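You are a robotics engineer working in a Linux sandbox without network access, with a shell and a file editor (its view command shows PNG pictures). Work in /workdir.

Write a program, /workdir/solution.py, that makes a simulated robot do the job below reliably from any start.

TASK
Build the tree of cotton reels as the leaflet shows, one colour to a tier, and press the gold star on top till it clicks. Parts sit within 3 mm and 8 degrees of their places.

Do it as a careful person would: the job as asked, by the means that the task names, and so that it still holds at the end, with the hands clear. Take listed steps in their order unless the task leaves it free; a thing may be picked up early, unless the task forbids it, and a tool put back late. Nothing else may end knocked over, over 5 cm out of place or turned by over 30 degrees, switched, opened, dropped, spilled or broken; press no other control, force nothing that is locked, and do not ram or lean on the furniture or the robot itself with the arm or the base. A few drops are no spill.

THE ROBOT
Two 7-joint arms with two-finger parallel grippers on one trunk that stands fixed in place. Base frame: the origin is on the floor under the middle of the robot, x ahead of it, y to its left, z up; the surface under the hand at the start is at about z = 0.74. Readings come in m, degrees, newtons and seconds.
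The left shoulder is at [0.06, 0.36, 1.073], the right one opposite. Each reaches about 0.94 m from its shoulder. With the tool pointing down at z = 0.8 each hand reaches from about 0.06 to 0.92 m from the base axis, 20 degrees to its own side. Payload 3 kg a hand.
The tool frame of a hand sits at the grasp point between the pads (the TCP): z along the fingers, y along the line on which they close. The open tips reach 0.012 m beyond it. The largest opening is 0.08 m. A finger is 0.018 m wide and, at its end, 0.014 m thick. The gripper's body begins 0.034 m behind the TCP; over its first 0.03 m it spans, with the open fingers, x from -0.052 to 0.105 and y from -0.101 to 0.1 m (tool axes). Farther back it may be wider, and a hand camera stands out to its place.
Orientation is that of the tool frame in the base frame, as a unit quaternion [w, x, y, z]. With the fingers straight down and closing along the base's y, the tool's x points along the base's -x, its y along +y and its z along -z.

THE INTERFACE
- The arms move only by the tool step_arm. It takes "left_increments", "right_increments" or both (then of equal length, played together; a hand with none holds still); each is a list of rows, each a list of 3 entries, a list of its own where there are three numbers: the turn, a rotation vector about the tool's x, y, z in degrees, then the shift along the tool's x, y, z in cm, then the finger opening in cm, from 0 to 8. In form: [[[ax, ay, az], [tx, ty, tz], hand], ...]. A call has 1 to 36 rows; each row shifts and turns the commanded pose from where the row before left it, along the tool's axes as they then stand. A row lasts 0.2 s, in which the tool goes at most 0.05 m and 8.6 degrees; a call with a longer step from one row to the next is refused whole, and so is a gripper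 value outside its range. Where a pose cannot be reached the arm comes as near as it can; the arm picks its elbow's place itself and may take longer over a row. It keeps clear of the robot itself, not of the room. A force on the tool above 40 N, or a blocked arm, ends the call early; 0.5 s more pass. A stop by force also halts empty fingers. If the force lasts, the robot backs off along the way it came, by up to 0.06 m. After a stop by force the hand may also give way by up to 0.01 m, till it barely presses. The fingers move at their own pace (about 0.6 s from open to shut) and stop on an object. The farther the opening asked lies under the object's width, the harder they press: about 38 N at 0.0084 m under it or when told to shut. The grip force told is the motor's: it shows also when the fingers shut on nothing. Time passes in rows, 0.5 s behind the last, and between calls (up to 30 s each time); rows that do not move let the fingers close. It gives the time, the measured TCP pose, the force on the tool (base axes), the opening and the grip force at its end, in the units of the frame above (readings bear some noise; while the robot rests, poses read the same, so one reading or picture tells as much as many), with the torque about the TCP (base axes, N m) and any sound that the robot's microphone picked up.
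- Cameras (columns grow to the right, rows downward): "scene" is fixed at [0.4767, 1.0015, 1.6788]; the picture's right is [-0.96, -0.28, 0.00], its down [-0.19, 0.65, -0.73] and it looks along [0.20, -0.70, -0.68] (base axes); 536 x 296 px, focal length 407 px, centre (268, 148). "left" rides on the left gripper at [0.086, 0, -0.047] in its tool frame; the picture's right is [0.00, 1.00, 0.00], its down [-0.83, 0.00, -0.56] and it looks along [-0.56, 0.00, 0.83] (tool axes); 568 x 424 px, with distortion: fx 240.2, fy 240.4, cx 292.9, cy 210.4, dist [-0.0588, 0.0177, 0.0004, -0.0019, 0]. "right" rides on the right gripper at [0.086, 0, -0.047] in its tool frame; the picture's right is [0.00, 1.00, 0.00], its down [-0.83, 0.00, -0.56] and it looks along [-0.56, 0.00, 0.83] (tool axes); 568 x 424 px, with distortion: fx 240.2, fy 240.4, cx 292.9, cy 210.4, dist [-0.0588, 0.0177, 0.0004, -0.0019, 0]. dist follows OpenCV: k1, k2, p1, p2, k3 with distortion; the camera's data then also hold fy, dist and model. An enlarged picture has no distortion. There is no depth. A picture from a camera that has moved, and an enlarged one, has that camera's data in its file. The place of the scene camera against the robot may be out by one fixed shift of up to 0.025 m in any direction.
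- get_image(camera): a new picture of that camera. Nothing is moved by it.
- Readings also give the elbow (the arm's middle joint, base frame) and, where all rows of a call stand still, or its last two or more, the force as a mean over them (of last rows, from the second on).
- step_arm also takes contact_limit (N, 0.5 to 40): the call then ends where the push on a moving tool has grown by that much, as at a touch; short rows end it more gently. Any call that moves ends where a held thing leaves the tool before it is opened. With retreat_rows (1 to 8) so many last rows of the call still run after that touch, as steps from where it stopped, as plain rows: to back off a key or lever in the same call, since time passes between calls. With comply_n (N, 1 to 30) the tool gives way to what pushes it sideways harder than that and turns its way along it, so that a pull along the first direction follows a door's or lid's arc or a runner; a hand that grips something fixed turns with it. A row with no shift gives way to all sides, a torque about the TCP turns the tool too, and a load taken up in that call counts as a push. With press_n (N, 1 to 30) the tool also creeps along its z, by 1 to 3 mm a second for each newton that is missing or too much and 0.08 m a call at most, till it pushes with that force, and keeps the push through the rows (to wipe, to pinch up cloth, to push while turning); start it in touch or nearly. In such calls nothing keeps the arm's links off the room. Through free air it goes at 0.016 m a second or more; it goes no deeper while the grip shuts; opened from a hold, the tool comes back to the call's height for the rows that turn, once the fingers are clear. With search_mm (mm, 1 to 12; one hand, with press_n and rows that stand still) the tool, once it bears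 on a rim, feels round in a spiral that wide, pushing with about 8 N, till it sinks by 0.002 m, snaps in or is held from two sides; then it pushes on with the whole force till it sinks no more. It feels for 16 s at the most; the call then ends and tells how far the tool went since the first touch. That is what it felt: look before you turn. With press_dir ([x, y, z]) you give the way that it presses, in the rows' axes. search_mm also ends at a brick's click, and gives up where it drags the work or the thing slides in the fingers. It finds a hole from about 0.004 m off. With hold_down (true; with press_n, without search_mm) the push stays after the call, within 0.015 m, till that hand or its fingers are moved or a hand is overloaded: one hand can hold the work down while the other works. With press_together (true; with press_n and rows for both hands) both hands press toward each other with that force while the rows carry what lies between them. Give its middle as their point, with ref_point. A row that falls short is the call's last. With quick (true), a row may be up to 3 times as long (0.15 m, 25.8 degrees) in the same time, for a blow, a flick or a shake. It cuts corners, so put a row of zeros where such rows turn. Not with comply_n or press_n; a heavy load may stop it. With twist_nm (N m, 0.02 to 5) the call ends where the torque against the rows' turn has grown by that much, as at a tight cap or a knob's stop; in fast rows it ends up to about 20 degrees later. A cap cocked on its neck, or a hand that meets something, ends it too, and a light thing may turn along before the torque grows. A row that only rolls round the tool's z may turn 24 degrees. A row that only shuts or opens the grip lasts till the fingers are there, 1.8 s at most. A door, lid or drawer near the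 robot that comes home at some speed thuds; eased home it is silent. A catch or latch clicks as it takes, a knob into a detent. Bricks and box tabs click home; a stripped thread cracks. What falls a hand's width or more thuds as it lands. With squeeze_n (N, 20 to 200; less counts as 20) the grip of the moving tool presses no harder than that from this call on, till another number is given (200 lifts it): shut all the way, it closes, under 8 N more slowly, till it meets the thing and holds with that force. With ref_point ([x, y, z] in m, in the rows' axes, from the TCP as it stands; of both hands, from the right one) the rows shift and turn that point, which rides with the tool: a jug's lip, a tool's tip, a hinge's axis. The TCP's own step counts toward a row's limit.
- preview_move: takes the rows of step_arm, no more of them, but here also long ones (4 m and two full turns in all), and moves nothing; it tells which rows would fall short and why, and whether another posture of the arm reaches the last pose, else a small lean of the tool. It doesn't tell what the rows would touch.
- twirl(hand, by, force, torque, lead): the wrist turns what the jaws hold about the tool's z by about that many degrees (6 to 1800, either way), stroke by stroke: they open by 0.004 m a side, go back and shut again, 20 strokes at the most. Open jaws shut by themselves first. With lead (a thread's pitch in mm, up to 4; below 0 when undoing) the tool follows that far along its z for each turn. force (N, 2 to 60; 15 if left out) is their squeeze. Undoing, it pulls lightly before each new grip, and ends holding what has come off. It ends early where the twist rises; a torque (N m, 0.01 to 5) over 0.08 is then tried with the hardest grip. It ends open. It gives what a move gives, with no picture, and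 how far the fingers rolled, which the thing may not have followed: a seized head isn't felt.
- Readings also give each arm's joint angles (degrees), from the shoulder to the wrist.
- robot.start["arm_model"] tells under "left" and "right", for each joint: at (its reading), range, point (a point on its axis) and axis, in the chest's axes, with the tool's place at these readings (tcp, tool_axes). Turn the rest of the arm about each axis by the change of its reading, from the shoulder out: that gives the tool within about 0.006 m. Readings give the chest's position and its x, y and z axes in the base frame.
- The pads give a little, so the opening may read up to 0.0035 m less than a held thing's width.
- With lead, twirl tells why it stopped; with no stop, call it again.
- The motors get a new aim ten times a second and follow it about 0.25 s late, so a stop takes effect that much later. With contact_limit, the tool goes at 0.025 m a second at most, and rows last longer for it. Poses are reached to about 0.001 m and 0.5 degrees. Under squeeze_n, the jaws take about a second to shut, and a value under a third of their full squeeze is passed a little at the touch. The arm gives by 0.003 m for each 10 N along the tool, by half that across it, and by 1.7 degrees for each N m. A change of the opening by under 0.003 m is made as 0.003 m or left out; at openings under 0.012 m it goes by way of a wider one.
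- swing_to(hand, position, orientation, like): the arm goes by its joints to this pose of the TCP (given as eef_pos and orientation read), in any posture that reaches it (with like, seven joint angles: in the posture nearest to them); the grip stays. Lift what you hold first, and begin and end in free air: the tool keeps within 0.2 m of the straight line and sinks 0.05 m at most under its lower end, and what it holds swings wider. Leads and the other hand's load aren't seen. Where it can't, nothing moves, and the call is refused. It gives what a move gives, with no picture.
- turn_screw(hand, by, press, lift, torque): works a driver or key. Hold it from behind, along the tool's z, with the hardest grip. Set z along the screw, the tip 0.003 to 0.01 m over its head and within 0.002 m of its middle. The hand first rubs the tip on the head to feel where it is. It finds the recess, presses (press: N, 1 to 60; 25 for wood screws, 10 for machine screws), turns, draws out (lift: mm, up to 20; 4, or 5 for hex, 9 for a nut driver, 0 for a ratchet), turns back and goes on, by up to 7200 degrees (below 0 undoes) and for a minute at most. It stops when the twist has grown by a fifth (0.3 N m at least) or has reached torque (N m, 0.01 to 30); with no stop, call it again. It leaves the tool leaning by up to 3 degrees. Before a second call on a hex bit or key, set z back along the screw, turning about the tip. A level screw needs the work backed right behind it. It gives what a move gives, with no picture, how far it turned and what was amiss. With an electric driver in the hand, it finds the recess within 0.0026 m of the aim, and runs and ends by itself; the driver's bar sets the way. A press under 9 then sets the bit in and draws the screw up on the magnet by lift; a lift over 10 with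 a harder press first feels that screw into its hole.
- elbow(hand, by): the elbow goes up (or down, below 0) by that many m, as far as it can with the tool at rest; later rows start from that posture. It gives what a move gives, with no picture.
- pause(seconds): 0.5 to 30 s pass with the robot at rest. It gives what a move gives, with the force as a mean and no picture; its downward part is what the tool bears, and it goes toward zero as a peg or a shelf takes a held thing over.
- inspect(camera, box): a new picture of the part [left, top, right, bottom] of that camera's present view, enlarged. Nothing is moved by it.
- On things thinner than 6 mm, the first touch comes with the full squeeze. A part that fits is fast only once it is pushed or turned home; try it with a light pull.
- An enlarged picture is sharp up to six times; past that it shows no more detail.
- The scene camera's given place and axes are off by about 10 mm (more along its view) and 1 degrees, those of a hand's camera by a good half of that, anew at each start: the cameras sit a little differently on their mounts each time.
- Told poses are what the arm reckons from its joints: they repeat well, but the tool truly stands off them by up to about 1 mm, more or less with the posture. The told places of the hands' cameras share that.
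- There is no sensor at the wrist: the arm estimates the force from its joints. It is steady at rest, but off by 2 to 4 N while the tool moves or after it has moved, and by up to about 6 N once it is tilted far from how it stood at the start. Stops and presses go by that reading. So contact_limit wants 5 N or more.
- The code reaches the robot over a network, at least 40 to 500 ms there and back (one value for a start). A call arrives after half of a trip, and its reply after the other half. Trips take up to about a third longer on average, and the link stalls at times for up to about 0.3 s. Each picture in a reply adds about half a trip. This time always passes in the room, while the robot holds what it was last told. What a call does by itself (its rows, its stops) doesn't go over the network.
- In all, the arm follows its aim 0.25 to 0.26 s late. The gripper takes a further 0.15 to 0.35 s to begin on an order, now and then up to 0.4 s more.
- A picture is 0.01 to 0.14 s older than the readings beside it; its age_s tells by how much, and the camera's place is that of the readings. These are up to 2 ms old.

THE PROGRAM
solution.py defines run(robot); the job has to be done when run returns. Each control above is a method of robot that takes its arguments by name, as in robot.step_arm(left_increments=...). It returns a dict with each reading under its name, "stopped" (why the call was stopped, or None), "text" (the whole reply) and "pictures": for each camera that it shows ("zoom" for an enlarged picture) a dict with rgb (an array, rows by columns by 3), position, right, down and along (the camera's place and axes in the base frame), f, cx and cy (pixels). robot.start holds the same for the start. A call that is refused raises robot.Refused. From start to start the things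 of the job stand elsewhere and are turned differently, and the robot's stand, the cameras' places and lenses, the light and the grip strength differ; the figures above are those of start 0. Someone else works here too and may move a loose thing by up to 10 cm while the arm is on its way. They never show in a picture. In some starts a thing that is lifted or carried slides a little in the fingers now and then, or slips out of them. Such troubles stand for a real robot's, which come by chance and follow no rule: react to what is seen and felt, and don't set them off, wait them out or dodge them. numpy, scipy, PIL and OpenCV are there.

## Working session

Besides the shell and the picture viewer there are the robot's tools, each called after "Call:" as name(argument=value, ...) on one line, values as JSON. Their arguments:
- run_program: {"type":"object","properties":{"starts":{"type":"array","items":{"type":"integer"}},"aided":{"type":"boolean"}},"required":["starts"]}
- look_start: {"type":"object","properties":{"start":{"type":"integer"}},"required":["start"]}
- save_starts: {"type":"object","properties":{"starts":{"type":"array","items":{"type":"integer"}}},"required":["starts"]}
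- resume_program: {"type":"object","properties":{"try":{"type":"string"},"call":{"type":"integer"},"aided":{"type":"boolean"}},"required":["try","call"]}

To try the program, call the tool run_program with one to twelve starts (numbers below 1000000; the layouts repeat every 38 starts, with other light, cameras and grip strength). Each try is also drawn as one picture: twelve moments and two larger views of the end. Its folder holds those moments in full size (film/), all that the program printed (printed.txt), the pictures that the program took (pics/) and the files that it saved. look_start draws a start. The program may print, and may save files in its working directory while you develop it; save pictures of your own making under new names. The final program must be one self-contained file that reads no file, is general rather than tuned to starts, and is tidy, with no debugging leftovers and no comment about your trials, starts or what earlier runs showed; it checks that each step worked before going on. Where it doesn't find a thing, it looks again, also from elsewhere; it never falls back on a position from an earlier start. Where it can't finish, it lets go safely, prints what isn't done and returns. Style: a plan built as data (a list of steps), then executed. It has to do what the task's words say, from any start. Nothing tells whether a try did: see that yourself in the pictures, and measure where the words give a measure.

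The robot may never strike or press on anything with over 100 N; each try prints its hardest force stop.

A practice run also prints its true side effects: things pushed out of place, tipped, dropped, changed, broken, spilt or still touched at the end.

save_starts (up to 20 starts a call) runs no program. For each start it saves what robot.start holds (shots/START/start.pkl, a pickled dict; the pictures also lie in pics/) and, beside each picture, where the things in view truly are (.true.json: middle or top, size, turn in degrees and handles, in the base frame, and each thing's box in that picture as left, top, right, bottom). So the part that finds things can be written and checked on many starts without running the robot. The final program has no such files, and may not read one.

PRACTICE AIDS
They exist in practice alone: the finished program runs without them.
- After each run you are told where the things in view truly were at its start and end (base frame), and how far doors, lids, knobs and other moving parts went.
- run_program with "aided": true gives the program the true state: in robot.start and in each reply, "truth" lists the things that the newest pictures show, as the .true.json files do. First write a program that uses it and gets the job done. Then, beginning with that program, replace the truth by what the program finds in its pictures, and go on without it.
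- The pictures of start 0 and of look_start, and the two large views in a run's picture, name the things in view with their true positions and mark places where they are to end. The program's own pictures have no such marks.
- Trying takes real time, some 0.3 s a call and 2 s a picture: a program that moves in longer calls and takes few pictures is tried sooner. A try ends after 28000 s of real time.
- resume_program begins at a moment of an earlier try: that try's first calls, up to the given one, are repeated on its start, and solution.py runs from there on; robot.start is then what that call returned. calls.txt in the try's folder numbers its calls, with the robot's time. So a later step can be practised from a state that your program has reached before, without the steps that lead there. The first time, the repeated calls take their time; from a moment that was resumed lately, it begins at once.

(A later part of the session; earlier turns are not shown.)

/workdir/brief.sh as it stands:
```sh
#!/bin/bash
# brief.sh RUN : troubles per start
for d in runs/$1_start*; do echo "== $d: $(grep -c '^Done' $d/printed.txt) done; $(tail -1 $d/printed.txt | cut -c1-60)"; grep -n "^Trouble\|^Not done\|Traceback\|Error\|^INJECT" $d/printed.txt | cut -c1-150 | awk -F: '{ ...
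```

```bash
cd /workdir && ./brief.sh 016 2>&1 | head -100; cat devtail.py; cat mk.sh; wc -l src/*
```

```text
== runs/016_start13: 27 done; calls 699 cpu 64.075250429
783:Trouble: the fingers have not closed on the star
== runs/016_start20: 27 done; calls 632 cpu 58.949277655
== runs/016_start22: 27 done; calls 665 cpu 63.335102009
== runs/016_start32: 27 done; calls 753 cpu 75.753704364
513:Trouble: the red reel has slipped out of the fingers
== runs/016_start6: 27 done; calls 683 cpu 61.725214715
== runs/016_start7: 27 done; calls 599 cpu 53.525699248


# ======================= development logging (not part of the final program) =======================
import time as _time, pickle as _pickle, traceback as _tb
np.set_printoptions(precision=4, suppress=True, linewidth=200)
_n = [0]; _log = []; _B = [None]; _drop = [None]; _INJECT = []; _count = {}; _rng = [None]
_SEED, _DROPS = 0, 0
_WHAT = [('green reel', 7), ('red reel', 5), ('white reel', 3), ('large tier', 1), ('small tier', 1), ('star', 1)]
class _Rec:
    def __init__(s, r): s.r = r; s.start = r.start; s.Refused = r.Refused
    def __getattr__(s, name):
        def call(**kw):
            if name == 'step_arm' and _drop[0] is not None:
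                key = next(k for k in kw if 'incr' in k); rows = kw[key]
                if len(rows) > 4 and 'contact_limit' not in kw:
                    k = min(int(_drop[0] * len(rows)), len(rows) - 3); _drop[0] = None
                    w = min(8.0, 100 * _B[0].scene.active.width + 1.2)
                    print('INJECT drop of', _B[0].scene.active.held.shape.name, 'at row', k, 'of', len(rows))
                    call(**{key: rows[:k] + [[r[0], r[1], w] for r in rows[k:k + 4]]})
                    return call(**{key: [[[0, 0, 0], [0, 0, 0], 0]] * 2})
            out = getattr(s.r, name)(**kw); _n[0] += 1
            pics = {k: dict(v, rgb=cv2.imencode('.jpg', v['rgb'], [cv2.IMWRITE_JPEG_QUALITY, 97, cv2.IMWRITE_JPEG_SAMPLING_FACTOR, cv2.IMWRITE_JPEG_SAMPLING_FACTOR_444])[1]) for k, v in (out.get('pictures') or {}).items()}
            _log.append((name, kw, dict(out, pictures=pics)))
            if name == 'step_arm':
                h = 'left' if 'left_increments' in kw else 'right'
                extra = [l[:150] for l in out['text'].split('\n') if not l.startswith(('left_', 'right_', 'clock', 'chest', 'left joints', 'right joints'))]
                print('   #%d t%.1f %s rows %d %s -> %s F%s w%.4f q%s %s' % (_n[0], out['clock'], h[0], len(kw[h + '_increments']), {k: v for k, v in kw.items() if 'incr' not in k and k != 'press_dir'} or '', out[h + '_eef_pos'], out[h + '_force'], out[h + '_gripper_width'], [round(q) for q in out[h + '_joint angles']], extra or ''))
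            elif name == 'swing_to':
                print('   #%d t%.1f swing_to %s %s q%s' % (_n[0], out['clock'], kw['hand'], out[kw['hand'] + '_eef_pos'], out[kw['hand'] + '_joint angles']), out['stopped'] or '')
            elif name != 'pause':
                print('   #%d t%.1f %s %s' % (_n[0], out.get('clock', 0), name, {k: v for k, v in kw.items() if 'incr' not in k}))
            return out
        return call
def _f(x):
    if isinstance(x, Part): return '<%s %s>' % (x.shape.name, _f(x.pose))
    if isinstance(x, Pose): return '%s y%.1f l%.1f' % (x.p, x.yaw, x.lean)
    if isinstance(x, Stance): return 'St(%s y%.1f t%.1f)' % (x.p, x.yaw, x.tilt)
    if isinstance(x, Fit): return 'Fit(%s s%.2f)' % (_f(x.pose), x.score)
    if isinstance(x, Carry): return 'Carry(%.2f %s %s %s -> %s)' % (x.cost, _f(x.hand), _f(x.part), _f(x.grasp), _f(x.goal))
    if isinstance(x, Goal): return 'Goal(%s%s)' % (_f(x.pose), ' sway' if x.sway else ' DRAG' if x.dragged else '')
    if isinstance(x, Grasp): return '%s w%.3f o%.3f' % (_f(x.stance), x.width, x.opening)
    if isinstance(x, (Look, Planner)): return ''
    if isinstance(x, (Hand, Shape)): return x.name
    if isinstance(x, (View, Scene, Builder, Ground)): return ''
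    if isinstance(x, list) and len(x) > 0 and all(isinstance(y, Part) and y.shape.name == 'fingers' for y in x[:1]): return ''
    if isinstance(x, (list, tuple)): return '[' + ', '.join(_f(y) for y in x) + ']'
    if isinstance(x, float): return '%.4g' % x
    return str(x)
def _trace(owner, name, args=True, after=None):
    fn = owner[name] if isinstance(owner, dict) else getattr(owner, name)
    def w(*a, **k):
        t = _time.process_time(); out = fn(*a, **k)
        print(' %s(%s) = %s %s [%.1fs]' % (name, ' '.join(_f(x) for x in a).strip() if args else '', _f(out), after(*a) if after else '', _time.process_time() - t))
        return out
    if isinstance(owner, dict): owner[name] = w
    else: setattr(owner, name, w)
_fit0 = fit; _last = []
def fit(*a, **k):
    out = _fit0(*a, **k); _last.append(out); return out
def _fits(*a):
    s = ' '.join(_f(x) for x in _last[-13:]); _last.clear(); return s
def _grip(sc, h):
    best = max(_last, key=lambda f: f.score); s = 'scores %s held %s' % ([round(f.score, 2) for f in _last], _f(h.held)); _last.clear(); return s
def _clear(owner, name):
    fn = getattr(owner, name)
    def w(*a, **k): _last.clear(); return fn(*a, **k)
    setattr(owner, name, w)
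_fp0 = find_standing
def find_standing(*a, **k):
    _last.clear(); out = _fp0(*a, **k)
    sc = {id(f.pose): f.score for f in _last}
    print(' find_parts: ' + ' '.join('<%s %s y%.0f s%.2f>' % (p.shape.name, p.pose.p.round(3), p.pose.yaw, sc.get(id(p.pose), -1)) for p in out)); return out
def _top(*a):
    s = ' '.join('%.2f' % x for x in sorted((f.score for f in _last), reverse=True)[:8]); _last.clear(); return s
def _gclear(name):
    fn = globals()[name]
    def w(*a, **k): _last.clear(); return fn(*a, **k)
    globals()[name] = w
_trace(globals(), 'find_fallen', False, after=lambda v, s, *a: s.name + ' ' + _top()); _gclear('find_fallen')
_trace(globals(), 'find_base_roughly', False, after=_top); _gclear('find_base_roughly')
_hg0 = has_gone
def has_gone(view, part, others):
    _last.clear(); out = _hg0(view, part, others); print(' has_gone', _f(part), out, _top()); return out
_trace(Scene, 'confirm', after=_top); _clear(Scene, 'confirm')
_trace(globals(), 'solve_mount', False)
_trace(Scene, 'calibrate', after=lambda s, h: (h.mount, h.cast))
_trace(Scene, 'follow_disc', after=_fits); _clear(Scene, 'follow_disc')
_trace(Scene, 'check_grip', after=_grip); _clear(Scene, 'check_grip')
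_trace(Scene, 'sight', False)
for _name in ('choose_carry', 'take_aim', 'make_room'): _trace(Builder, _name)
for _name in ('relay', 'turn_round'): _trace(Planner, _name)
_trace(Scene, 'look_at')
_trace(Builder, 'pick', False, after=lambda b, c: _f(c.hand.held))
_trace(Builder, 'find_parts', after=lambda b: (_f(b.scene.loose), cv2.imwrite('bare%d.png' % _n[0], (b.scene.bare * 128 + b.scene.ground().covered * 127).astype(np.uint8))))
_pick0 = Builder.pick
def _pick(b, carry):
    _pick0(b, carry); _B[0] = b; name = carry.part.shape.name
    if not carry.goal.dragged:
        _count[name] = _count.get(name, 0) + 1
        if (name, _count[name]) in _INJECT: _drop[0] = _rng[0].uniform(0.2, 1.0)
Builder.pick = _pick
_run0 = run
def run(robot):
    _rng[0] = np.random.default_rng(int(1e4 * np.sum(np.abs(robot.start['left_eef_pos']))) + _SEED)
    for _k in _rng[0].permutation(len(_WHAT))[:_DROPS]:
        _INJECT.append((_WHAT[_k][0], int(_rng[0].integers(1, _WHAT[_k][1] + 1))))
    if _INJECT: print('plan to inject', _INJECT)
    try: _run0(_Rec(robot))
    except Exception: print(_tb.format_exc())
    finally:
        _pickle.dump((robot.start, _log), open('log.pkl', 'wb')); print('calls', _n[0], 'cpu', _time.process_time())
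#!/bin/bash
cd /workdir; cat src/*.py > solution.py; [ "$1" = final ] || cat devtail.py >> solution.py
python3 -c "import solution" && wc -l solution.py
   87 src/10_head.py
  173 src/20_parts.py
  192 src/30_vision.py
  150 src/40_search.py
  273 src/50_hand.py
  283 src/60_planning.py
  272 src/70_scene.py
  333 src/80_job.py
 1763 total
```

```bash
cd /workdir && cat src/10_head.py src/20_parts.py src/30_vision.py
```

```text
"""Builds the tree of cotton reels that the leaflet shows and presses the star on top.

The job is a list of steps (see make_plan). Parts are found by drawing models of them into the
hand cameras' pictures and fitting the drawn edges to the seen ones. Grasps are chosen against a
model of the hand, the arm's reach and everything that stands on the table.

Lengths are in metres, angles in degrees and forces in newtons, in the robot's base frame.
"""
from collections import namedtuple
from contextlib import suppress
from dataclasses import dataclass, field, replace
from functools import cache, cached_property
from itertools import chain, islice, product

import cv2
import numpy as np
from scipy import ndimage
from scipy.optimize import least_squares
from scipy.spatial.transform import Rotation

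UP = np.array([0.0, 0.0, 1.0])


class Trouble(Exception):
    """A move or a look did not come out as it should."""


# ---------------------------------------------------------------------------------------------
# Poses
# ---------------------------------------------------------------------------------------------

def turn(axis, degrees):
    return Rotation.from_euler(axis, degrees, degrees=True).as_matrix()


def wrap(angle, period=360.0):
    return (angle + period / 2) % period - period / 2


def bearing(vector):
    return np.degrees(np.arctan2(vector[1], vector[0]))


def level(degrees):
    """The level unit vector with that bearing."""
    return np.array([np.cos(np.radians(degrees)), np.sin(np.radians(degrees)), 0.0])


def apart(a, b):
    """The distance between two points as seen from above."""
    return float(np.hypot(a[0] - b[0], a[1] - b[1]))


@dataclass(frozen=True, eq=False)
class Pose:
    p: np.ndarray
    R: np.ndarray = field(default_factory=lambda: np.eye(3))

    def __matmul__(self, other):
        return Pose(self.apply(other.p), self.R @ other.R)

    def apply(self, points):
        return np.asarray(points) @ self.R.T + self.p

    def inverse(self):
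        return Pose(-self.R.T @ self.p, self.R.T)

    def shifted(self, shift):
        return Pose(self.p + shift, self.R)

    def nudged(self, by):
        """Shifted by by[:3] and turned by the rotation vector by[3:], both in its own axes."""
        return self @ Pose(np.asarray(by[:3]), Rotation.from_rotvec(by[3:], degrees=True).as_matrix())

    @property
    def yaw(self):
        return bearing(self.R[:, 0])

    @property
    def lean(self):
        return float(np.degrees(np.arccos(np.clip(self.R[2, 2], -1, 1))))


def upright(x, y, z, yaw=0.0):
    return Pose(np.array([x, y, z], float), turn("z", yaw))


# ---------------------------------------------------------------------------------------------
# The parts of the kit. A part's frame lies in the middle of its underside, with z up its axis.
# ---------------------------------------------------------------------------------------------

COLOURS = ("white", "wood", "green", "red", "gold")
WHITE, WOOD, GREEN, RED, GOLD, UNKNOWN = range(6)


def circle(radius, z=0.0, count=24):
    return np.array([radius * level(360 * i / count) + z * UP for i in range(count)])


class Cylinder:
    def __init__(self, colour, radius, bottom, top, at=(0.0, 0.0)):
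        self.colour, self.radius, self.bottom, self.top = colour, radius, bottom, top
        self.at = np.array([at[0], at[1], 0.0])
        self.corners = self.at + np.vstack([circle(1.01 * radius, z) for z in (bottom, top)])

    def span(self, origin, rays):
        """How far along each ray it enters and leaves the solid."""
        near, far = round_span((origin - self.at)[:2], rays[..., :2], self.radius)
        low, high = (self.bottom - origin[2]) / rays[..., 2], (self.top - origin[2]) / rays[..., 2]
        return np.maximum(near, np.minimum(low, high)), np.minimum(far, np.maximum(low, high))


class Ball:
    def __init__(self, colour, radius, at):
        self.colour, self.radius, self.at = colour, radius, at
        self.corners = at + np.vstack([circle(1.1 * radius, z, 8) for z in (-radius, radius)])

    def span(self, origin, rays):
        return round_span(origin - self.at, rays, self.radius)


class Prism:
    """A convex outline of (y, z) points, drawn out along x."""

    def __init__(self, colour, outline, half_depth):
        self.colour = colour
        flat = np.insert(np.array(outline, float), 0, 0.0, axis=1)
        normals = np.cross(np.roll(flat, -1, axis=0) - flat, [1, 0, 0])
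        normals *= np.sign(np.sum(normals * (flat - flat.mean(axis=0)), axis=1))[:, None]
        self.normals = np.vstack([normals, [[1, 0, 0], [-1, 0, 0]]])
        self.limits = np.r_[np.sum(normals * flat, axis=1), half_depth, half_depth]
        self.corners = np.vstack([flat + [side * half_depth, 0, 0] for side in (-1, 1)])

    def span(self, origin, rays):
        rate = rays @ self.normals.T
        far = (self.limits - self.normals @ origin) / rate
        return np.where(rate < 0, far, -np.inf).max(axis=-1), np.where(rate > 0, far, np.inf).min(axis=-1)


def round_span(origin, rays, radius):
    a, b = np.sum(rays * rays, axis=-1), rays @ origin
    root = np.sqrt(b * b - a * (origin @ origin - radius * radius))
    return (-b - root) / a, (-b + root) / a


@dataclass(frozen=True, eq=False)
class Shape:
    name: str
    solids: tuple
    radius: float = 0.0
    height: float = 0.0
    grip_width: float = 0.0
    grip_heights: tuple = ()   # where the pads may take it, the best first
    period: float = 0.0        # the turn after which it looks the same; 0 for a reel
    deck: float = 0.0          # the height of the face on which reels stand
    pegs: tuple = ()
    beads: tuple = ()
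    leans: tuple = ()          # at which it may come to rest after a fall
    sway: float = 0.0          # the lean from which it rights itself when let go

    @cached_property
    def corners(self):
        return np.vstack([solid.corners for solid in self.solids])

    @cached_property
    def underside(self):
        return np.vstack([circle(radius) for radius in np.arange(0.0, self.radius - 0.005, 0.02)])


REEL_RADIUS, REEL_HEIGHT = 0.016, 0.044
PEG_RADIUS, PEG_HEIGHT = 0.0032, 0.018
POST_RADIUS, POST_HEIGHT = 0.010, 0.045
SPIGOT_RADIUS, SPIGOT_HEIGHT = 0.005, 0.012
BEAD_RADIUS, BEAD_HEIGHT = 0.0045, 0.0035
THREAD_RADIUS, LABEL_INNER, LABEL_OUTER = 0.01525, 0.0056, 0.0125
FOOT_RADIUS, FOOT_HEIGHT = 0.0256, 0.005


def reel_shape(colour):
    film = 0.00002
    return Shape(f"{COLOURS[colour]} reel", (
        Cylinder(WOOD, THREAD_RADIUS - film, 0.0, REEL_HEIGHT),
        Cylinder(WOOD, REEL_RADIUS, 0.0, 0.0022),
        Cylinder(WOOD, REEL_RADIUS, 0.0406, 0.0433),
        Cylinder(colour, THREAD_RADIUS, 0.0045, 0.0395),
        Cylinder(colour, LABEL_OUTER, -film, REEL_HEIGHT + film),
        Cylinder(WOOD, LABEL_INNER, -2 * film, REEL_HEIGHT + 2 * film),
    ), REEL_RADIUS, REEL_HEIGHT, 2 * REEL_RADIUS, (0.033, 0.038), leans=(30, 60, 90), sway=22.0)


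def disc_shape(name, radius, deck, chamfer, count, peg_ring, bead_ring):
    """A round board with a post, and a ring of pegs with beads between. One peg lies along -x."""
    period = 360 / count
    pegs = tuple(peg_ring * level(180 + period * i) + deck * UP for i in range(count))
    beads = tuple(bead_ring * level(period * i) + (deck + BEAD_HEIGHT) * UP for i in range(count))
    shoulder = deck + POST_HEIGHT
    solids = (Cylinder(WOOD, radius, 0.0, deck - chamfer),
              Cylinder(WOOD, radius - chamfer, 0.0, deck),
              Cylinder(WOOD, POST_RADIUS, deck, shoulder),
              Cylinder(WOOD, SPIGOT_RADIUS, shoulder, shoulder + SPIGOT_HEIGHT),
              *(Cylinder(WOOD, PEG_RADIUS, deck, deck + PEG_HEIGHT, peg) for peg in pegs),
              *(Ball(RED, BEAD_RADIUS, bead) for bead in beads))
    return Shape(name, solids, radius, shoulder + SPIGOT_HEIGHT, 2 * POST_RADIUS,
                 (shoulder - 0.010, shoulder - 0.005), period, deck, pegs, beads, leans=(20,))


def star_shape(outer=0.0302, inner=0.0144, middle=0.0339):
    """A five-pointed plate that faces along x, on a neck and a round foot."""

    def point(radius, angle):
        return radius * np.sin(np.radians(angle)), middle + radius * np.cos(np.radians(angle))

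    arms = [Prism(GOLD, [point(0, 0), point(inner, a - 36), point(outer, a), point(inner, a + 36)], 0.0055)
            for a in range(0, 360, 72)]
    solids = (Cylinder(GOLD, FOOT_RADIUS, 0.0, FOOT_HEIGHT), Cylinder(GOLD, 0.009, FOOT_HEIGHT, 0.018), *arms)
    half_width, side_height = point(outer, 72)
    return Shape("star", solids, half_width, middle + outer, 2 * half_width, (side_height + 0.002,), 180.0,
                 leans=(45, 100), sway=38.0)


REELS = {colour: reel_shape(colour) for colour in (GREEN, RED, WHITE)}
BASE = disc_shape("base", 0.098, 0.022, 0.003, 7, 0.076, 0.083)
LARGE_TIER = disc_shape("large tier", 0.075, 0.008, 0.001, 5, 0.056, 0.063)
SMALL_TIER = disc_shape("small tier", 0.055, 0.008, 0.001, 3, 0.036, 0.043)
STAR = star_shape()

# What the leaflet shows, from the bottom up: each disc, its reels, and what goes on its post.
LEAFLET = ((BASE, REELS[GREEN], LARGE_TIER), (LARGE_TIER, REELS[RED], SMALL_TIER), (SMALL_TIER, REELS[WHITE], STAR))
KIT = {shape: count for disc, reel, cover in LEAFLET for shape, count in ((reel, len(disc.pegs)), (cover, 1))}
POST = -1


@dataclass(eq=False)
class Part:
    shape: Shape
    pose: Pose
    fallen: bool = False   # it need not be upright, nor on the table

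    @property
    def corners(self):
        return self.pose.apply(self.shape.corners)

    @property
    def middle(self):
        return self.pose.apply(self.shape.height / 2 * UP)

    def meets(self, other):
        """Whether the two are too close to be different parts."""
        if not (self.fallen or other.fallen) and abs(self.pose.p[2] - other.pose.p[2]) < 0.005:
            return apart(self.pose.p, other.pose.p) < self.shape.radius + other.shape.radius - 0.008
        return np.linalg.norm(self.middle - other.middle) < 0.024

    def held_at(self, tool):
        """The part in the frame of a tool at that pose. A reel's ends are alike: its top is the one nearer the palm."""
        grip = tool.inverse() @ self.pose
        if not self.shape.period and grip.R[2, 2] > 0:
            grip = grip @ Pose(self.shape.height * UP, turn("x", 180))
        return Part(self.shape, grip)


# ---------------------------------------------------------------------------------------------
# Pictures
# ---------------------------------------------------------------------------------------------

WOOD_TINT = np.array([0.25, -0.42])


class Camera:
    def __init__(self, pose, f, centre, size):
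        self.pose, self.f, self.centre, self.size = pose, f, np.array(centre), np.array(size)

    def project(self, points, pose=None):
        """The pixels at which points appear."""
        local = (pose or self.pose).inverse().apply(points)
        return local[..., :2] / np.maximum(local[..., 2:], 1e-3) * self.f + self.centre

    def rays(self, pixels):
        """The directions of pixels, scaled to go one unit along the camera's view."""
        flat = (pixels - self.centre) / self.f
        return np.concatenate([flat, np.ones_like(flat[..., :1])], axis=-1) @ self.pose.R.T

    def on_plane(self, pixels, z):
        rays = self.rays(np.asarray(pixels, float))
        return self.pose.p + rays * (z - self.pose.p[2]) / rays[..., 2:]

    def shows(self, points, margin=0):
        pixels = self.project(points)
        return np.all((pixels >= margin) & (pixels <= self.size - 1 - margin), axis=-1)

    def scale(self, point):
        """Pixels to a metre at that point."""
        return self.f / max((point - self.pose.p) @ self.pose.R[:, 2], 0.02)

    def box(self, points, margin=0):
        """The corners of the part of the picture that holds the points."""
        pixels = self.project(points)
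        low = np.clip(np.floor(pixels.min(axis=0)) - margin, 0, self.size)
        high = np.clip(np.ceil(pixels.max(axis=0)) + 1 + margin, 0, self.size)
        return low.astype(int), high.astype(int)


def told_camera(picture):
    axes = np.array([picture["right"], picture["down"], picture["along"]]).T
    pose = Pose(np.array(picture["position"]), Rotation.from_matrix(axes).as_matrix())
    return pose, picture["f"], (picture["cx"] - 0.5, picture["cy"] - 0.5), picture["rgb"].shape[1::-1]


class View(Camera):
    """An enlarged picture, its camera, and how much of each colour of the kit each pixel has."""

    def __init__(self, picture, mount=np.zeros(6), cast=np.zeros(2)):
        super().__init__(*told_camera(picture))
        self.told, self.pose = self.pose, self.pose.nudged(mount)
        self.smooth = cv2.GaussianBlur(picture["rgb"].astype(np.float32), (0, 0), 0.7)
        log = np.log(self.smooth + 3)
        self.tint = log[..., ::2] - log[..., 1:2] - cast.astype(np.float32)
        self.shares = colour_shares(self.tint[..., 0], self.tint[..., 1])


def colour_shares(red_by_green, blue_by_green):
    def rises(value, at, width):
        return np.clip((value - at) / width + 0.5, 0, 1)

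    red = rises(red_by_green + 0.5 * blue_by_green, 0.45, 0.5) * rises(red_by_green, 0.3, 0.2)
    green = rises(-red_by_green - 0.6 * blue_by_green, 0.45, 0.6) * rises(-red_by_green, -0.05, 0.3)
    warm = rises(red_by_green - blue_by_green, 0.35, 0.4) * (1 - red) * (1 - green)
    yellow = warm * rises(-blue_by_green, 0.85, 0.4)
    gold = (warm + yellow) / 2   # where it mirrors the table, gold looks like wood
    return np.stack([np.clip(1 - red - green - warm, 0, 1), warm - yellow, green, red, gold])


def sample(image, pixels):
    pixels = pixels.astype(np.float32)
    return cv2.remap(image, pixels[..., 0], pixels[..., 1], cv2.INTER_LINEAR)


Drawing = namedtuple("Drawing", "low colour owner depth")


def draw(view, parts, low, high):
    """Ray-casts the parts into a window of the view: each pixel's colour, part number and depth."""
    pixels = np.stack(np.meshgrid(np.arange(low[0], high[0]), np.arange(low[1], high[1])), axis=-1)
    rays = view.rays(pixels)
    depth = np.full(pixels.shape[:2], np.inf)
    colour, owner = np.full(depth.shape, WHITE), np.full(depth.shape, -1)
    with np.errstate(invalid="ignore", divide="ignore"):
        for number, part in enumerate(parts):
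            origin = part.pose.inverse().apply(view.pose.p)
            for solid in part.shape.solids:
                a, b = (np.clip(corner, low, high) - low for corner in view.box(part.pose.apply(solid.corners)))
                if np.any(a == b):
                    continue
                window = np.s_[a[1]:b[1], a[0]:b[0]]
                near, far = solid.span(origin, rays[window] @ part.pose.R)
                hit = (near < far) & (near > 0) & (near < depth[window])
                depth[window][hit], colour[window][hit], owner[window][hit] = near[hit], solid.colour, number
    return Drawing(low, colour, owner, depth)


Edges = namedtuple("Edges", "points normals colours")


def model_edges(view, part, others, most=220):
    """Points on the part, in its frame, where a patch of one of its colours ends in this view."""
    low, high = view.box(part.corners, margin=4)
    found = [Edges(np.zeros((0, 3)), np.zeros((0, 2)), np.zeros(0, int))]
    if np.any(high - low < 6):
        return found[0]
    drawn = draw(view, [part, *others], low, high)
    for colour in {solid.colour for solid in part.shape.solids}:
        patch = drawn.colour == colour
        slope = np.gradient(cv2.GaussianBlur(patch.astype(np.float32), (0, 0), 1.2))
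        pixels, depths, normals = [], [], []
        for step in ((0, 1), (1, 0)):
            ay, ax = np.nonzero(np.diff(patch, axis=step[0]))
            by, bx = ay + step[1], ax + step[0]
            in_front = drawn.depth[ay, ax] < drawn.depth[by, bx]
            owner = np.where(in_front, drawn.owner[ay, ax], drawn.owner[by, bx])
            normal = -np.c_[slope[1][ay, ax] + slope[1][by, bx], slope[0][ay, ax] + slope[0][by, bx]]
            length = np.linalg.norm(normal, axis=1)
            keep = (owner == 0) & (length > 0.3) & (drawn.colour[ay, ax] != UNKNOWN) & (drawn.colour[by, bx] != UNKNOWN)
            pixels.append(np.c_[ax + bx, ay + by][keep] / 2 + low)
            depths.append(np.minimum(drawn.depth[ay, ax], drawn.depth[by, bx])[keep])
            normals.append(normal[keep] / length[keep, None])
        pixels, depths, normals = (np.concatenate(each) for each in (pixels, depths, normals))
        chosen = np.random.default_rng(0).permutation(len(pixels))[:most]
        points = view.pose.p + view.rays(pixels[chosen]) * depths[chosen, None]
        found.append(Edges(part.pose.inverse().apply(points), normals[chosen], np.full(len(chosen), colour)))
    return Edges(*(np.concatenate(each) for each in zip(*found)))


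def match_edges(view, pose, edges, reach, close):
    """Looks across each edge, up to reach pixels, for its colour's end: the pixels, and which were found.

    The colour tells which edge is meant; the steepest change close to that tells just where it is.
    """
    pixels = view.project(pose.apply(edges.points))
    side = round(3 + 2 * close)
    steps = np.arange(-int(2 * reach) - side, int(2 * reach) + side + 1) / 2
    across = pixels[:, None] + edges.normals[:, None] * steps[:, None]
    profile = np.zeros(across.shape[:2], np.float32)
    for colour in np.unique(edges.colours):
        profile[edges.colours == colour] = sample(view.shares[colour], across[edges.colours == colour])
    fall = ndimage.correlate1d(profile, np.r_[np.ones(side), 0, -np.ones(side)] / side, axis=1, mode="nearest")
    ends = (fall >= ndimage.maximum_filter1d(fall, 3, axis=1)) & (fall > 0.2) & (np.abs(steps) <= reach)
    rough = steps[np.argmax(ends * fall * (1 - 0.5 * np.abs(steps) / reach), axis=1)]

    change = np.linalg.norm(np.gradient(sample(view.smooth, across), axis=1), axis=2)
    weighted = change * np.exp(-0.5 * ((steps - rough[:, None]) / (1.2 * close)) ** 2)
    weighted = (weighted / (weighted.max(axis=1, keepdims=True) + 1e-6)) ** 6 + 1e-9
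    offset = weighted @ steps / weighted.sum(axis=1)
    return pixels + edges.normals * offset[:, None], ends.any(axis=1) & view.shows(pose.apply(edges.points), 2)


def edge_gaps(view, pose, edges, seen, camera=None):
    """By how many pixels each edge of a part at that pose misses the edge that was seen."""
    return np.sum((view.project(pose.apply(edges.points), camera) - seen) * edges.normals, axis=1)


Fit = namedtuple("Fit", "pose score edges seen")


def fit(view, part, others, freedom, reach=0.004, pivot=None):
    """Moves a part's model onto its picture. The score is the share of its edges that then match.

    freedom tells how far it may well be off: along and about the axes of pivot (its own pose).
    """
    pivot = pivot or part.pose
    rest, freedom = pivot.inverse() @ part.pose, np.array(freedom, float)
    scale = view.scale(part.pose.p)
    close = max(1.0, 0.0004 * scale)
    change, pose = np.zeros(6), part.pose
    for number, share in enumerate((1.0, 1.0, 0.7, 0.4, 0.2, 0.0, 0.0)):
        if number % 2 == 0:
            edges = model_edges(view, replace(part, pose=pose), others)
            if len(edges.points) < 12:
                return Fit(pose, 0.0, None, None)
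        span = max(2 * close, share * reach * scale)
        seen, found = match_edges(view, pose, edges, span, close)
        for _ in range(4):
            trials = [change] + [change + 1e-3 * unit for unit in np.eye(6)]
            gaps, *moved = (edge_gaps(view, pivot.nudged(trial * freedom) @ rest, edges, seen)[found] for trial in trials)
            slopes = (np.array(moved) - gaps) * 1e3
            weights = 0.1 / close ** 2 / (1 + (gaps / (0.3 * span)) ** 2)
            change = change - np.linalg.solve(slopes * weights @ slopes.T + np.eye(6), slopes @ (weights * gaps) + change)
        pose = pivot.nudged(change * freedom) @ rest
    good = found & (np.abs(edge_gaps(view, pose, edges, seen)) < close)
    shares = [(good[edges.colours == colour].sum() + 1) / (np.sum(edges.colours == colour) + 3)
              for colour in np.unique(edges.colours)]
    return Fit(pose, float(np.exp(np.mean(np.log(shares)))), Edges(*(each[good] for each in edges)), seen[good])
```

```bash
cd /workdir && cat src/40_search.py src/50_hand.py
```

```text
# ---------------------------------------------------------------------------------------------
# Finding parts whose place is not known
# ---------------------------------------------------------------------------------------------

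STANDING = np.array([0.004, 0.004, 0.0007, 0.3, 0.3, 8.0])   # freedom of a part on a level face
ROUGHLY = np.array([0.01, 0.01, 0.01, 1.5, 1.5, 8.0])        # the same, before the camera is calibrated
TUMBLED = np.array([0.01, 0.01, 0.01, 12.0, 12.0, 12.0])     # of a part that has fallen
GOOD_FIT = 0.4


@cache
def postures(shape, fallen):
    """The ways in which a part may stand, or lie, with its middle over a point of the ground."""
    count = 4 if shape is STAR else max(1, round(np.radians(shape.period) * shape.radius / 0.005))
    spins = [turn("z", shape.period * (i / count - 0.5)) for i in range(count)]
    leans = [np.eye(3)] + [turn("z", way) @ turn("y", lean) @ turn("z", -way)
                           for lean in shape.leans * fallen for way in range(0, 360, 60 if shape.pegs else 15)]
    return [resting(shape, lean @ spin) for lean in leans for spin in spins]


def resting(shape, axes):
    """The pose of a part with these axes that touches the ground and has its middle over the origin."""
    middle = axes @ (shape.height / 2 * UP)
    return Pose(-np.array([*middle[:2], np.min(shape.corners @ axes[2])]), axes)


@cache
def marks(shape, posture):
    """For each of its colours, points just inside and just outside the edges that show from above."""
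    above = Camera(Pose(2 * UP, turn("x", 180)), 3000, (200, 200), (400, 400))
    edges = model_edges(above, Part(shape, posture), [], most=48)
    points = posture.apply(edges.points)
    outward = 0.0016 * np.insert(edges.normals, 2, 0.0, axis=1) @ above.pose.R.T
    return {colour: ((points - outward)[edges.colours == colour], (points + outward)[edges.colours == colour])
            for colour in np.unique(edges.colours)}


def likely_parts(view, shapes, centre, radius, heights=(0.0,), fallen=False):
    """Slides each shape's marks over level planes at these heights over centre. The best match comes first."""
    cell, layer = 0.0015, 0.003
    half, rim = round(radius / cell), round((max(shape.radius for shape in shapes) + 0.03) / cell)
    steps = np.arange(-half - rim, half + rim + 1) * cell
    grid = centre + np.stack(np.meshgrid(steps, steps, [0.0], indexing="ij"), axis=-1)[:, :, 0]

    @cache
    def plan_view(colour, level_number):
        return sample(view.shares[colour], view.project(grid + level_number * layer * UP))

    def mean_share(colour, points):
        total = np.zeros((2 * half + 1, 2 * half + 1), np.float32)
        for i, j, k in np.round(points / [cell, cell, layer]).astype(int):
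            total += plan_view(colour, k)[rim + i:rim + i + 2 * half + 1, rim + j:rim + j + 2 * half + 1]
        return total / len(points)

    found = []
    for shape, height in product(shapes, heights):
        poses, rise = postures(shape, fallen), height * UP
        contrasts = np.array([np.min([mean_share(colour, inside + rise) - mean_share(colour, outside + rise)
                                      for colour, (inside, outside) in marks(shape, pose).items()], axis=0)
                              for pose in poses])
        best = contrasts.max(axis=0)
        for i, j in np.argwhere((best > (0.12 if fallen else 0.24)) & (best == ndimage.maximum_filter(best, 13))):
            pose = poses[contrasts[:, i, j].argmax()].shifted(grid[rim + i, rim + j] + rise)
            found.append((best[i, j], Part(shape, pose, fallen)))
    return [part for _, part in sorted(found, key=lambda pair: -pair[0])]


def fit_on_ground(view, part, others):
    """Fits a part that stands or lies on something."""
    return fit(view, part, others, TUMBLED if part.fallen else STANDING, pivot=Pose(part.middle))


def unhidden_share(view, part, others):
    low, high = view.box(part.corners)
    alone, among = (np.sum(draw(view, parts, low, high).owner == 0) for parts in ([part], [part, *others]))
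    return among / max(alone, 1)


def is_there(view, part, score, others):
    """Whether a fit with that score shows a part where none was expected."""
    return (score > (0.65 if part.shape.period else 0.5) and not any(part.meets(other) for other in others)
            and unhidden_share(view, part, others) > 0.35)


def has_gone(view, part, others):
    """Whether the view shows the part's place clearly, and no such part in it."""
    return (view.shows(part.corners, 4).all() and unhidden_share(view, part, others) > 0.6
            and fit_on_ground(view, part, others).score < GOOD_FIT)


def fit_guess(view, part, others):
    """Fits a guessed part. The star's outline tells little of its turn, so that is tried all round."""
    spun = (replace(part, pose=part.pose @ upright(0, 0, 0, by)) for by in range(0, 180 if part.shape is STAR else 1, 20))
    return max((fit_on_ground(view, each, others) for each in spun), key=lambda each: each.score)


def find_standing(view, shapes, centre, radius, known):
    """The parts of these shapes, other than the known ones, that stand on the table round centre."""
    found = []
    for guess in likely_parts(view, shapes, centre, radius):
        if not any(guess.meets(other) for other in found + known):
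            seen = fit_guess(view, guess, found + known)
            part = Part(guess.shape, seen.pose)
            if is_there(view, part, seen.score, found + known):
                found.append(part)
    return found


def find_fallen(view, shape, centre, radius, heights, known):
    """A part of that shape, other than the known ones, in any posture and at any of these heights; or None."""
    twins = [other.middle for other in known if other.shape is shape]
    guesses = (guess for guess in likely_parts(view, [shape], centre, radius, heights, fallen=True)
               if all(apart(view.project(guess.middle), view.project(twin)) > 0.02 * view.scale(twin) for twin in twins))
    fits = [fit_guess(view, guess, known) for guess in islice(guesses, 8 if shape.period else 24)]
    for seen in sorted(fits, key=lambda each: -each.score):
        part = Part(shape, seen.pose, fallen=True)
        if is_there(view, part, seen.score, known):
            return part
    return None


def find_base_roughly(view, centre, radius, hiding):
    """The base as a camera shows it whose true place is not known yet; or None."""
    for guess in likely_parts(view, [BASE], centre, radius, np.linspace(-0.03, 0.03, 7))[:4]:
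        seen = fit(view, guess, hiding, ROUGHLY)
        if seen.score > 0.55:
            return seen.pose
    return None


def solve_mount(sightings, base_pose, height_freedom):
    """Where a camera truly sits on its hand, and where the base is, from its beads in several views.

    Also gives by how far the beads' edges then miss.
    """
    freedom = np.array([0.008, 0.008, 0.012, 0.8, 0.8, 0.8, 0.02, 0.02, height_freedom, 5.0])

    def unpack(x):
        x = x * freedom
        return x[:6], base_pose.nudged([*x[6:9], 0, 0, x[9]])

    def misses(x):
        mount, pose = unpack(x)
        return np.concatenate([edge_gaps(view, pose, each.edges, each.seen, view.told.nudged(mount))
                               [each.edges.colours == RED] / view.scale(pose.p) for view, each in sightings])

    best = least_squares(lambda x: np.r_[misses(x) / 0.001, x], np.zeros(10), loss="soft_l1").x
    return *unpack(best), float(np.sqrt(np.mean(misses(best) ** 2)))


# ---------------------------------------------------------------------------------------------
# The hands
# ---------------------------------------------------------------------------------------------

DOWN = np.diag([-1.0, 1.0, -1.0])
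UPPER_ARM, FOREARM, FOREARM_CRANK = 0.327, 0.393, 12.0
WRIST_BEHIND, WRIST_ASIDE, WRIST_REACH = 0.207, 0.088, 0.712
UNDER_WRIST = np.vstack([circle(radius, -0.055) for radius in (0.015, 0.035, 0.055, 0.075)])
ROLL_RANGE, LEAST_BEND = (-200.0, 95.0), 3.0
ROW_SHIFT, CARRY_SHIFT, ROW_TURN = 0.04, 0.02, 7.5
WIDEST = 0.08


@dataclass(frozen=True, eq=False)
class Stance:
    """A pose of a hand whose fingers close on a level line.

    At yaw 0 the camera is on the robot's side. Tilt swings the fingertips away from the camera's side.
    """
    p: np.ndarray
    yaw: float
    tilt: float

    @property
    def pose(self):
        return Pose(self.p, hand_axes(self.yaw, self.tilt))

    def shifted(self, shift):
        return replace(self, p=self.p + shift)

    def at_least(self, z):
        return self.shifted(max(0.0, z - self.p[2]) * UP)

    def is_like(self, other):
        return apart(self.p, other.p) < 0.02 and abs(self.yaw - other.yaw) < 20 and abs(self.tilt - other.tilt) < 10

    def steps_to(self, other, shift=ROW_SHIFT):
        """The stances on the straight way to the other, a row apart."""
        count = int(np.ceil(max(1, np.linalg.norm(other.p - self.p) / shift,
                                np.hypot(other.yaw - self.yaw, other.tilt - self.tilt) / ROW_TURN)))
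        return [Stance(self.p + share * (other.p - self.p), self.yaw + share * (other.yaw - self.yaw),
                       self.tilt + share * (other.tilt - self.tilt)) for share in np.arange(1, count + 1) / count]


@cache
def hand_axes(yaw, tilt):
    return turn("z", yaw) @ turn("y", -tilt) @ DOWN


def box_points(x, y, z, spacing=0.006):
    """Points all over the faces of a box."""
    axes = [np.linspace(*side, int(abs(side[1] - side[0]) / spacing) + 2) for side in (x, y, z)]
    points = np.stack(np.meshgrid(*axes, indexing="ij"), axis=-1)
    outer = np.ones(points.shape[:3], bool)
    outer[1:-1, 1:-1, 1:-1] = False
    return points[outer]


@cache
def hand_points(opening):
    """The hand's outside in the tool frame: fingers, palm, wrist and camera."""
    gap = opening / 2
    finger = np.vstack([box_points((-0.009, 0.009), (gap, gap + 0.014), (0.002, 0.012), 0.004),
                        box_points((-0.009, 0.009), (gap, gap + 0.018), (-0.009, 0.002)),
                        box_points((-0.010, 0.010), (gap + 0.004, gap + 0.026), (-0.034, -0.012))])
    return np.vstack([finger, finger * [1, -1, 1],
                      box_points((-0.022, 0.022), (-0.104, 0.104), (-0.045, -0.034)),
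                      box_points((-0.032, 0.032), (-0.104, 0.104), (-0.110, -0.045), 0.009),
                      box_points((-0.045, 0.045), (-0.045, 0.045), (-0.200, -0.110), 0.012),
                      box_points((-0.052, -0.030), (-0.030, 0.030), (-0.085, -0.045)),
                      box_points((0.030, 0.080), (-0.020, 0.020), (-0.090, -0.058)),
                      box_points((0.080, 0.108), (-0.020, 0.020), (-0.090, -0.047))])


@cache
def finger_shape(opening):
    """What the fingers may hide from the hand's camera."""
    outline = np.array([(-0.001, 0.014), (0.016, 0.014), (0.032, -0.022), (0.032, -0.06), (-0.001, -0.06)])
    return Shape("fingers", tuple(Prism(UNKNOWN, (outline + [opening / 2, 0]) * [side, 1], 0.012) for side in (1, -1)))


class Hand:
    def __init__(self, robot, name):
        self.robot, self.name = robot, name
        self.side = 1 if name == "left" else -1
        self.reading = robot.start
        self.shoulder = np.array(robot.start["chest position"]) + [0.06, 0.36 * self.side, 0.0]
        self.rest = Stance(self.shoulder + [0.36, 0.13 * self.side, -0.02], 0.0, 0.0)
        told, *self.lens = told_camera(robot.start["pictures"][name])
        self.eye = self.pose.inverse() @ told
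        self.mount, self.table_tint = np.zeros(6), None
        self.cast = np.median(View(robot.start["pictures"][name]).tint, axis=(0, 1))
        self.opening = min(self.width, WIDEST)
        self.held = None   # the part in the fingers, with its pose in the tool frame
        self.grip = 0.0    # how far apart the fingers were when they took it
        self.heard = ""
        self.failed = []   # stances that have gone wrong
        self.resync()

    @property
    def pose(self):
        w, x, y, z = self.reading[f"{self.name}_orientation"]
        return Pose(np.array(self.reading[f"{self.name}_eef_pos"]), Rotation.from_quat([x, y, z, w]).as_matrix())

    @property
    def width(self):
        return self.reading[f"{self.name}_gripper_width"]

    def in_the_way(self, pose=None):
        """The fingers and what they hold, as parts, with the hand where it is or at that pose."""
        own = [Part(finger_shape(round(self.width, 3)), upright(0, 0, 0))] + [self.held] * bool(self.held)
        return [replace(part, pose=(pose or self.pose) @ part.pose) for part in own]

    def body(self, stance, opening):
        """Points on the hand and under its wrist, in that stance."""
        return np.vstack([stance.pose.apply(hand_points(round(opening, 3))), self.wrist_middle(stance) + UNDER_WRIST])

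    def outline(self, stance):
        """Points on the hand as it is and on what it holds, in that stance."""
        if not self.held:
            return self.body(stance, self.opening)
        load = np.vstack([self.held.corners, self.held.pose.apply(self.held.shape.underside)])
        return np.vstack([self.body(stance, self.width), stance.pose.apply(load)])

    def resync(self):
        """Takes the measured pose for the commanded one, which the rows are counted from."""
        self.commanded = self.pose
        yaw, pitch, _ = Rotation.from_matrix(self.pose.R @ DOWN).as_euler("ZYX", degrees=True)
        about = self.heading(self.pose.p) + self.side * self.reading[f"{self.name}_joint angles"][6]
        self.aim = Stance(self.pose.p, about + wrap(yaw - about), -pitch)

    # What the arm can reach

    def heading(self, point):
        return bearing(point - self.shoulder)

    def wrist_middle(self, stance):
        axes = stance.pose.R
        flange = stance.p - WRIST_BEHIND * axes[:, 2]
        across = axes[:, :2] @ ((flange - self.shoulder) @ axes[:, :2])
        return flange - WRIST_ASIDE * across / np.linalg.norm(across)

    def wrist(self, stance):
        """How far the wrist would be from the shoulder, and about how far it would be rolled and bent."""
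        axes, to_wrist = stance.pose.R, self.wrist_middle(stance) - self.shoulder
        stretch = np.linalg.norm(to_wrist)
        at_wrist = np.arccos(min(1.0, (stretch ** 2 + FOREARM ** 2 - UPPER_ARM ** 2) / (2 * stretch * FOREARM)))
        slope = np.arcsin(-to_wrist[2] / stretch) + at_wrist + np.radians(FOREARM_CRANK)
        outward = level(bearing(to_wrist))
        forearm = np.cos(slope) * outward - np.sin(slope) * UP
        about = stance.yaw - self.heading(stance.p)
        roll = self.side * (about + wrap(bearing(-forearm @ axes) - about))
        inward, aside = -axes[:, 2] @ (np.sin(slope) * outward + np.cos(slope) * UP), np.cross(outward, UP) @ axes[:, 2]
        return stretch, roll, np.degrees(inward + abs(aside) / 2)

    def reaches(self, stance):
        stretch, roll, bend = self.wrist(stance)
        return stretch <= WRIST_REACH and ROLL_RANGE[0] <= roll <= ROLL_RANGE[1] and bend >= LEAST_BEND

    def drawn_in(self, stance):
        """The stance, moved toward the shoulder as far as the arm's length asks."""
        for _ in range(4):
            stance = stance.shifted(-max(0.0, self.wrist(stance)[0] - WRIST_REACH) * level(self.heading(stance.p)))
        return stance

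    # Moving

    def follow(self, stances, **options):
        """Plays a row for each stance. Gives the reason if the robot stopped them early."""
        for first in range(0, len(stances), 36):
            rows = []
            for self.aim in stances[first:first + 36]:
                step, self.commanded = self.commanded.inverse() @ self.aim.pose, self.aim.pose
                rows.append([Rotation.from_matrix(step.R).as_rotvec(degrees=True).tolist(),
                             (100 * step.p).tolist(), 100 * self.opening])
            try:
                self.reading = self.robot.step_arm(**{f"{self.name}_increments": rows}, **options)
            except self.robot.Refused as refusal:
                self.resync()
                return f"refused ({refusal})"
            text, stopped = self.reading["text"], self.reading["stopped"]
            self.heard += "".join(line for line in text.splitlines() if line.startswith("heard"))
            if self.held and self.width < self.grip / 3:
                name, self.held = self.held.shape.name, None
                self.resync()
                raise Trouble(f"the {name} has slipped out of the fingers")
            if "out of reach" in text:
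                self.failed.append(stances[-1])
            if stopped or "out of reach" in text:
                self.resync()
                return stopped or "out of reach"
        return None

    def move(self, *waypoints, shift=None):
        """Goes straight from each waypoint to the next, through free air."""
        stances = []
        for start, end in zip((self.aim, *waypoints), waypoints):
            stances += start.steps_to(end, shift or (CARRY_SHIFT if self.held else ROW_SHIFT))
        stopped = self.follow(stances)
        if stopped:
            raise Trouble(f"the {self.name} hand's move ended early: {stopped}")
        if np.linalg.norm(self.pose.p - self.aim.p) > 0.003:
            self.follow([self.aim] * 3)
            if np.linalg.norm(self.pose.p - self.aim.p) > 0.003:
                self.resync()

    def unwind(self):
        """Brings the arm back to a posture like the one it began in. The elbow wanders during work."""
        x, y, z, w = Rotation.from_matrix(self.aim.pose.R).as_quat()
        with suppress(self.robot.Refused):
            self.reading = self.robot.swing_to(hand=self.name, position=self.aim.p.tolist(), orientation=[w, x, y, z],
                                               like=list(self.robot.start[f"{self.name}_joint angles"]))
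            self.commanded = self.aim.pose

    def trim(self, stance, within):
        """Works off the last millimetre by which the hand, or what it holds, is beside its place."""
        point = self.held.pose.p if self.held else np.zeros(3)
        for _ in range(4):
            miss = (stance.pose.apply(point) - self.pose.apply(point)) * [1, 1, 0]
            if np.linalg.norm(miss) < within:
                return
            self.move(self.aim.shifted(miss))

    def lower(self, by, force, shift=0.005):
        """Goes down until that far or until it meets that force. Tells whether it met it."""
        start = self.aim
        stopped = self.follow(start.steps_to(start.shifted(-by * UP), shift), contact_limit=force)
        if stopped and "on the row's line" in stopped:
            self.aim = start.shifted((self.pose.p[2] - start.p[2]) * UP)
            self.commanded = self.aim.pose
        elif stopped:
            raise Trouble(f"the {self.name} hand's way down ended early: {stopped}")
        return bool(stopped)

    def feel_for_hole(self):
        self.follow([self.aim] * 6, press_n=8, search_mm=4, press_dir=(self.aim.pose.R.T @ -UP).tolist())

    def ease(self):
        """Takes the push off what the hand bears on."""
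        self.follow(self.aim.steps_to(self.aim.at_least(self.pose.p[2])))

    def set_opening(self, opening):
        self.opening = min(opening, WIDEST)
        self.follow([self.aim] * 2)

    # Looking

    def camera(self, pose=None):
        return Camera((pose or self.pose) @ self.eye, *self.lens)

    def look(self, points):
        """An enlarged picture round the points, taken with the arm at rest."""
        for _ in range(4):
            before, self.reading = self.pose, self.robot.pause(seconds=0.5)
            if np.linalg.norm(self.pose.p - before.p) < 0.0008:
                break
        low, high = self.camera().box(points, margin=14)
        if np.any(high - low < 20):
            raise Trouble(f"the {self.name} camera does not face what it should look at")
        reply = self.robot.inspect(camera=self.name, box=[*low.tolist(), *high.tolist()])
        return View(reply["pictures"]["zoom"], self.mount, self.cast)

    def viewpoint(self, target, distance, swing=0.0, tilt=-20.0):
        """A stance from which the camera faces the target, tilted further where the arm is too short."""
        yaw = self.heading(target) + swing
        for tilt in np.arange(tilt, 21.0, 5.0):
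            axes = hand_axes(yaw, tilt)
            stance = Stance(target - axes @ self.eye.apply(distance * UP), yaw, tilt)
            if self.reaches(stance):
                break
        return self.drawn_in(stance)
```

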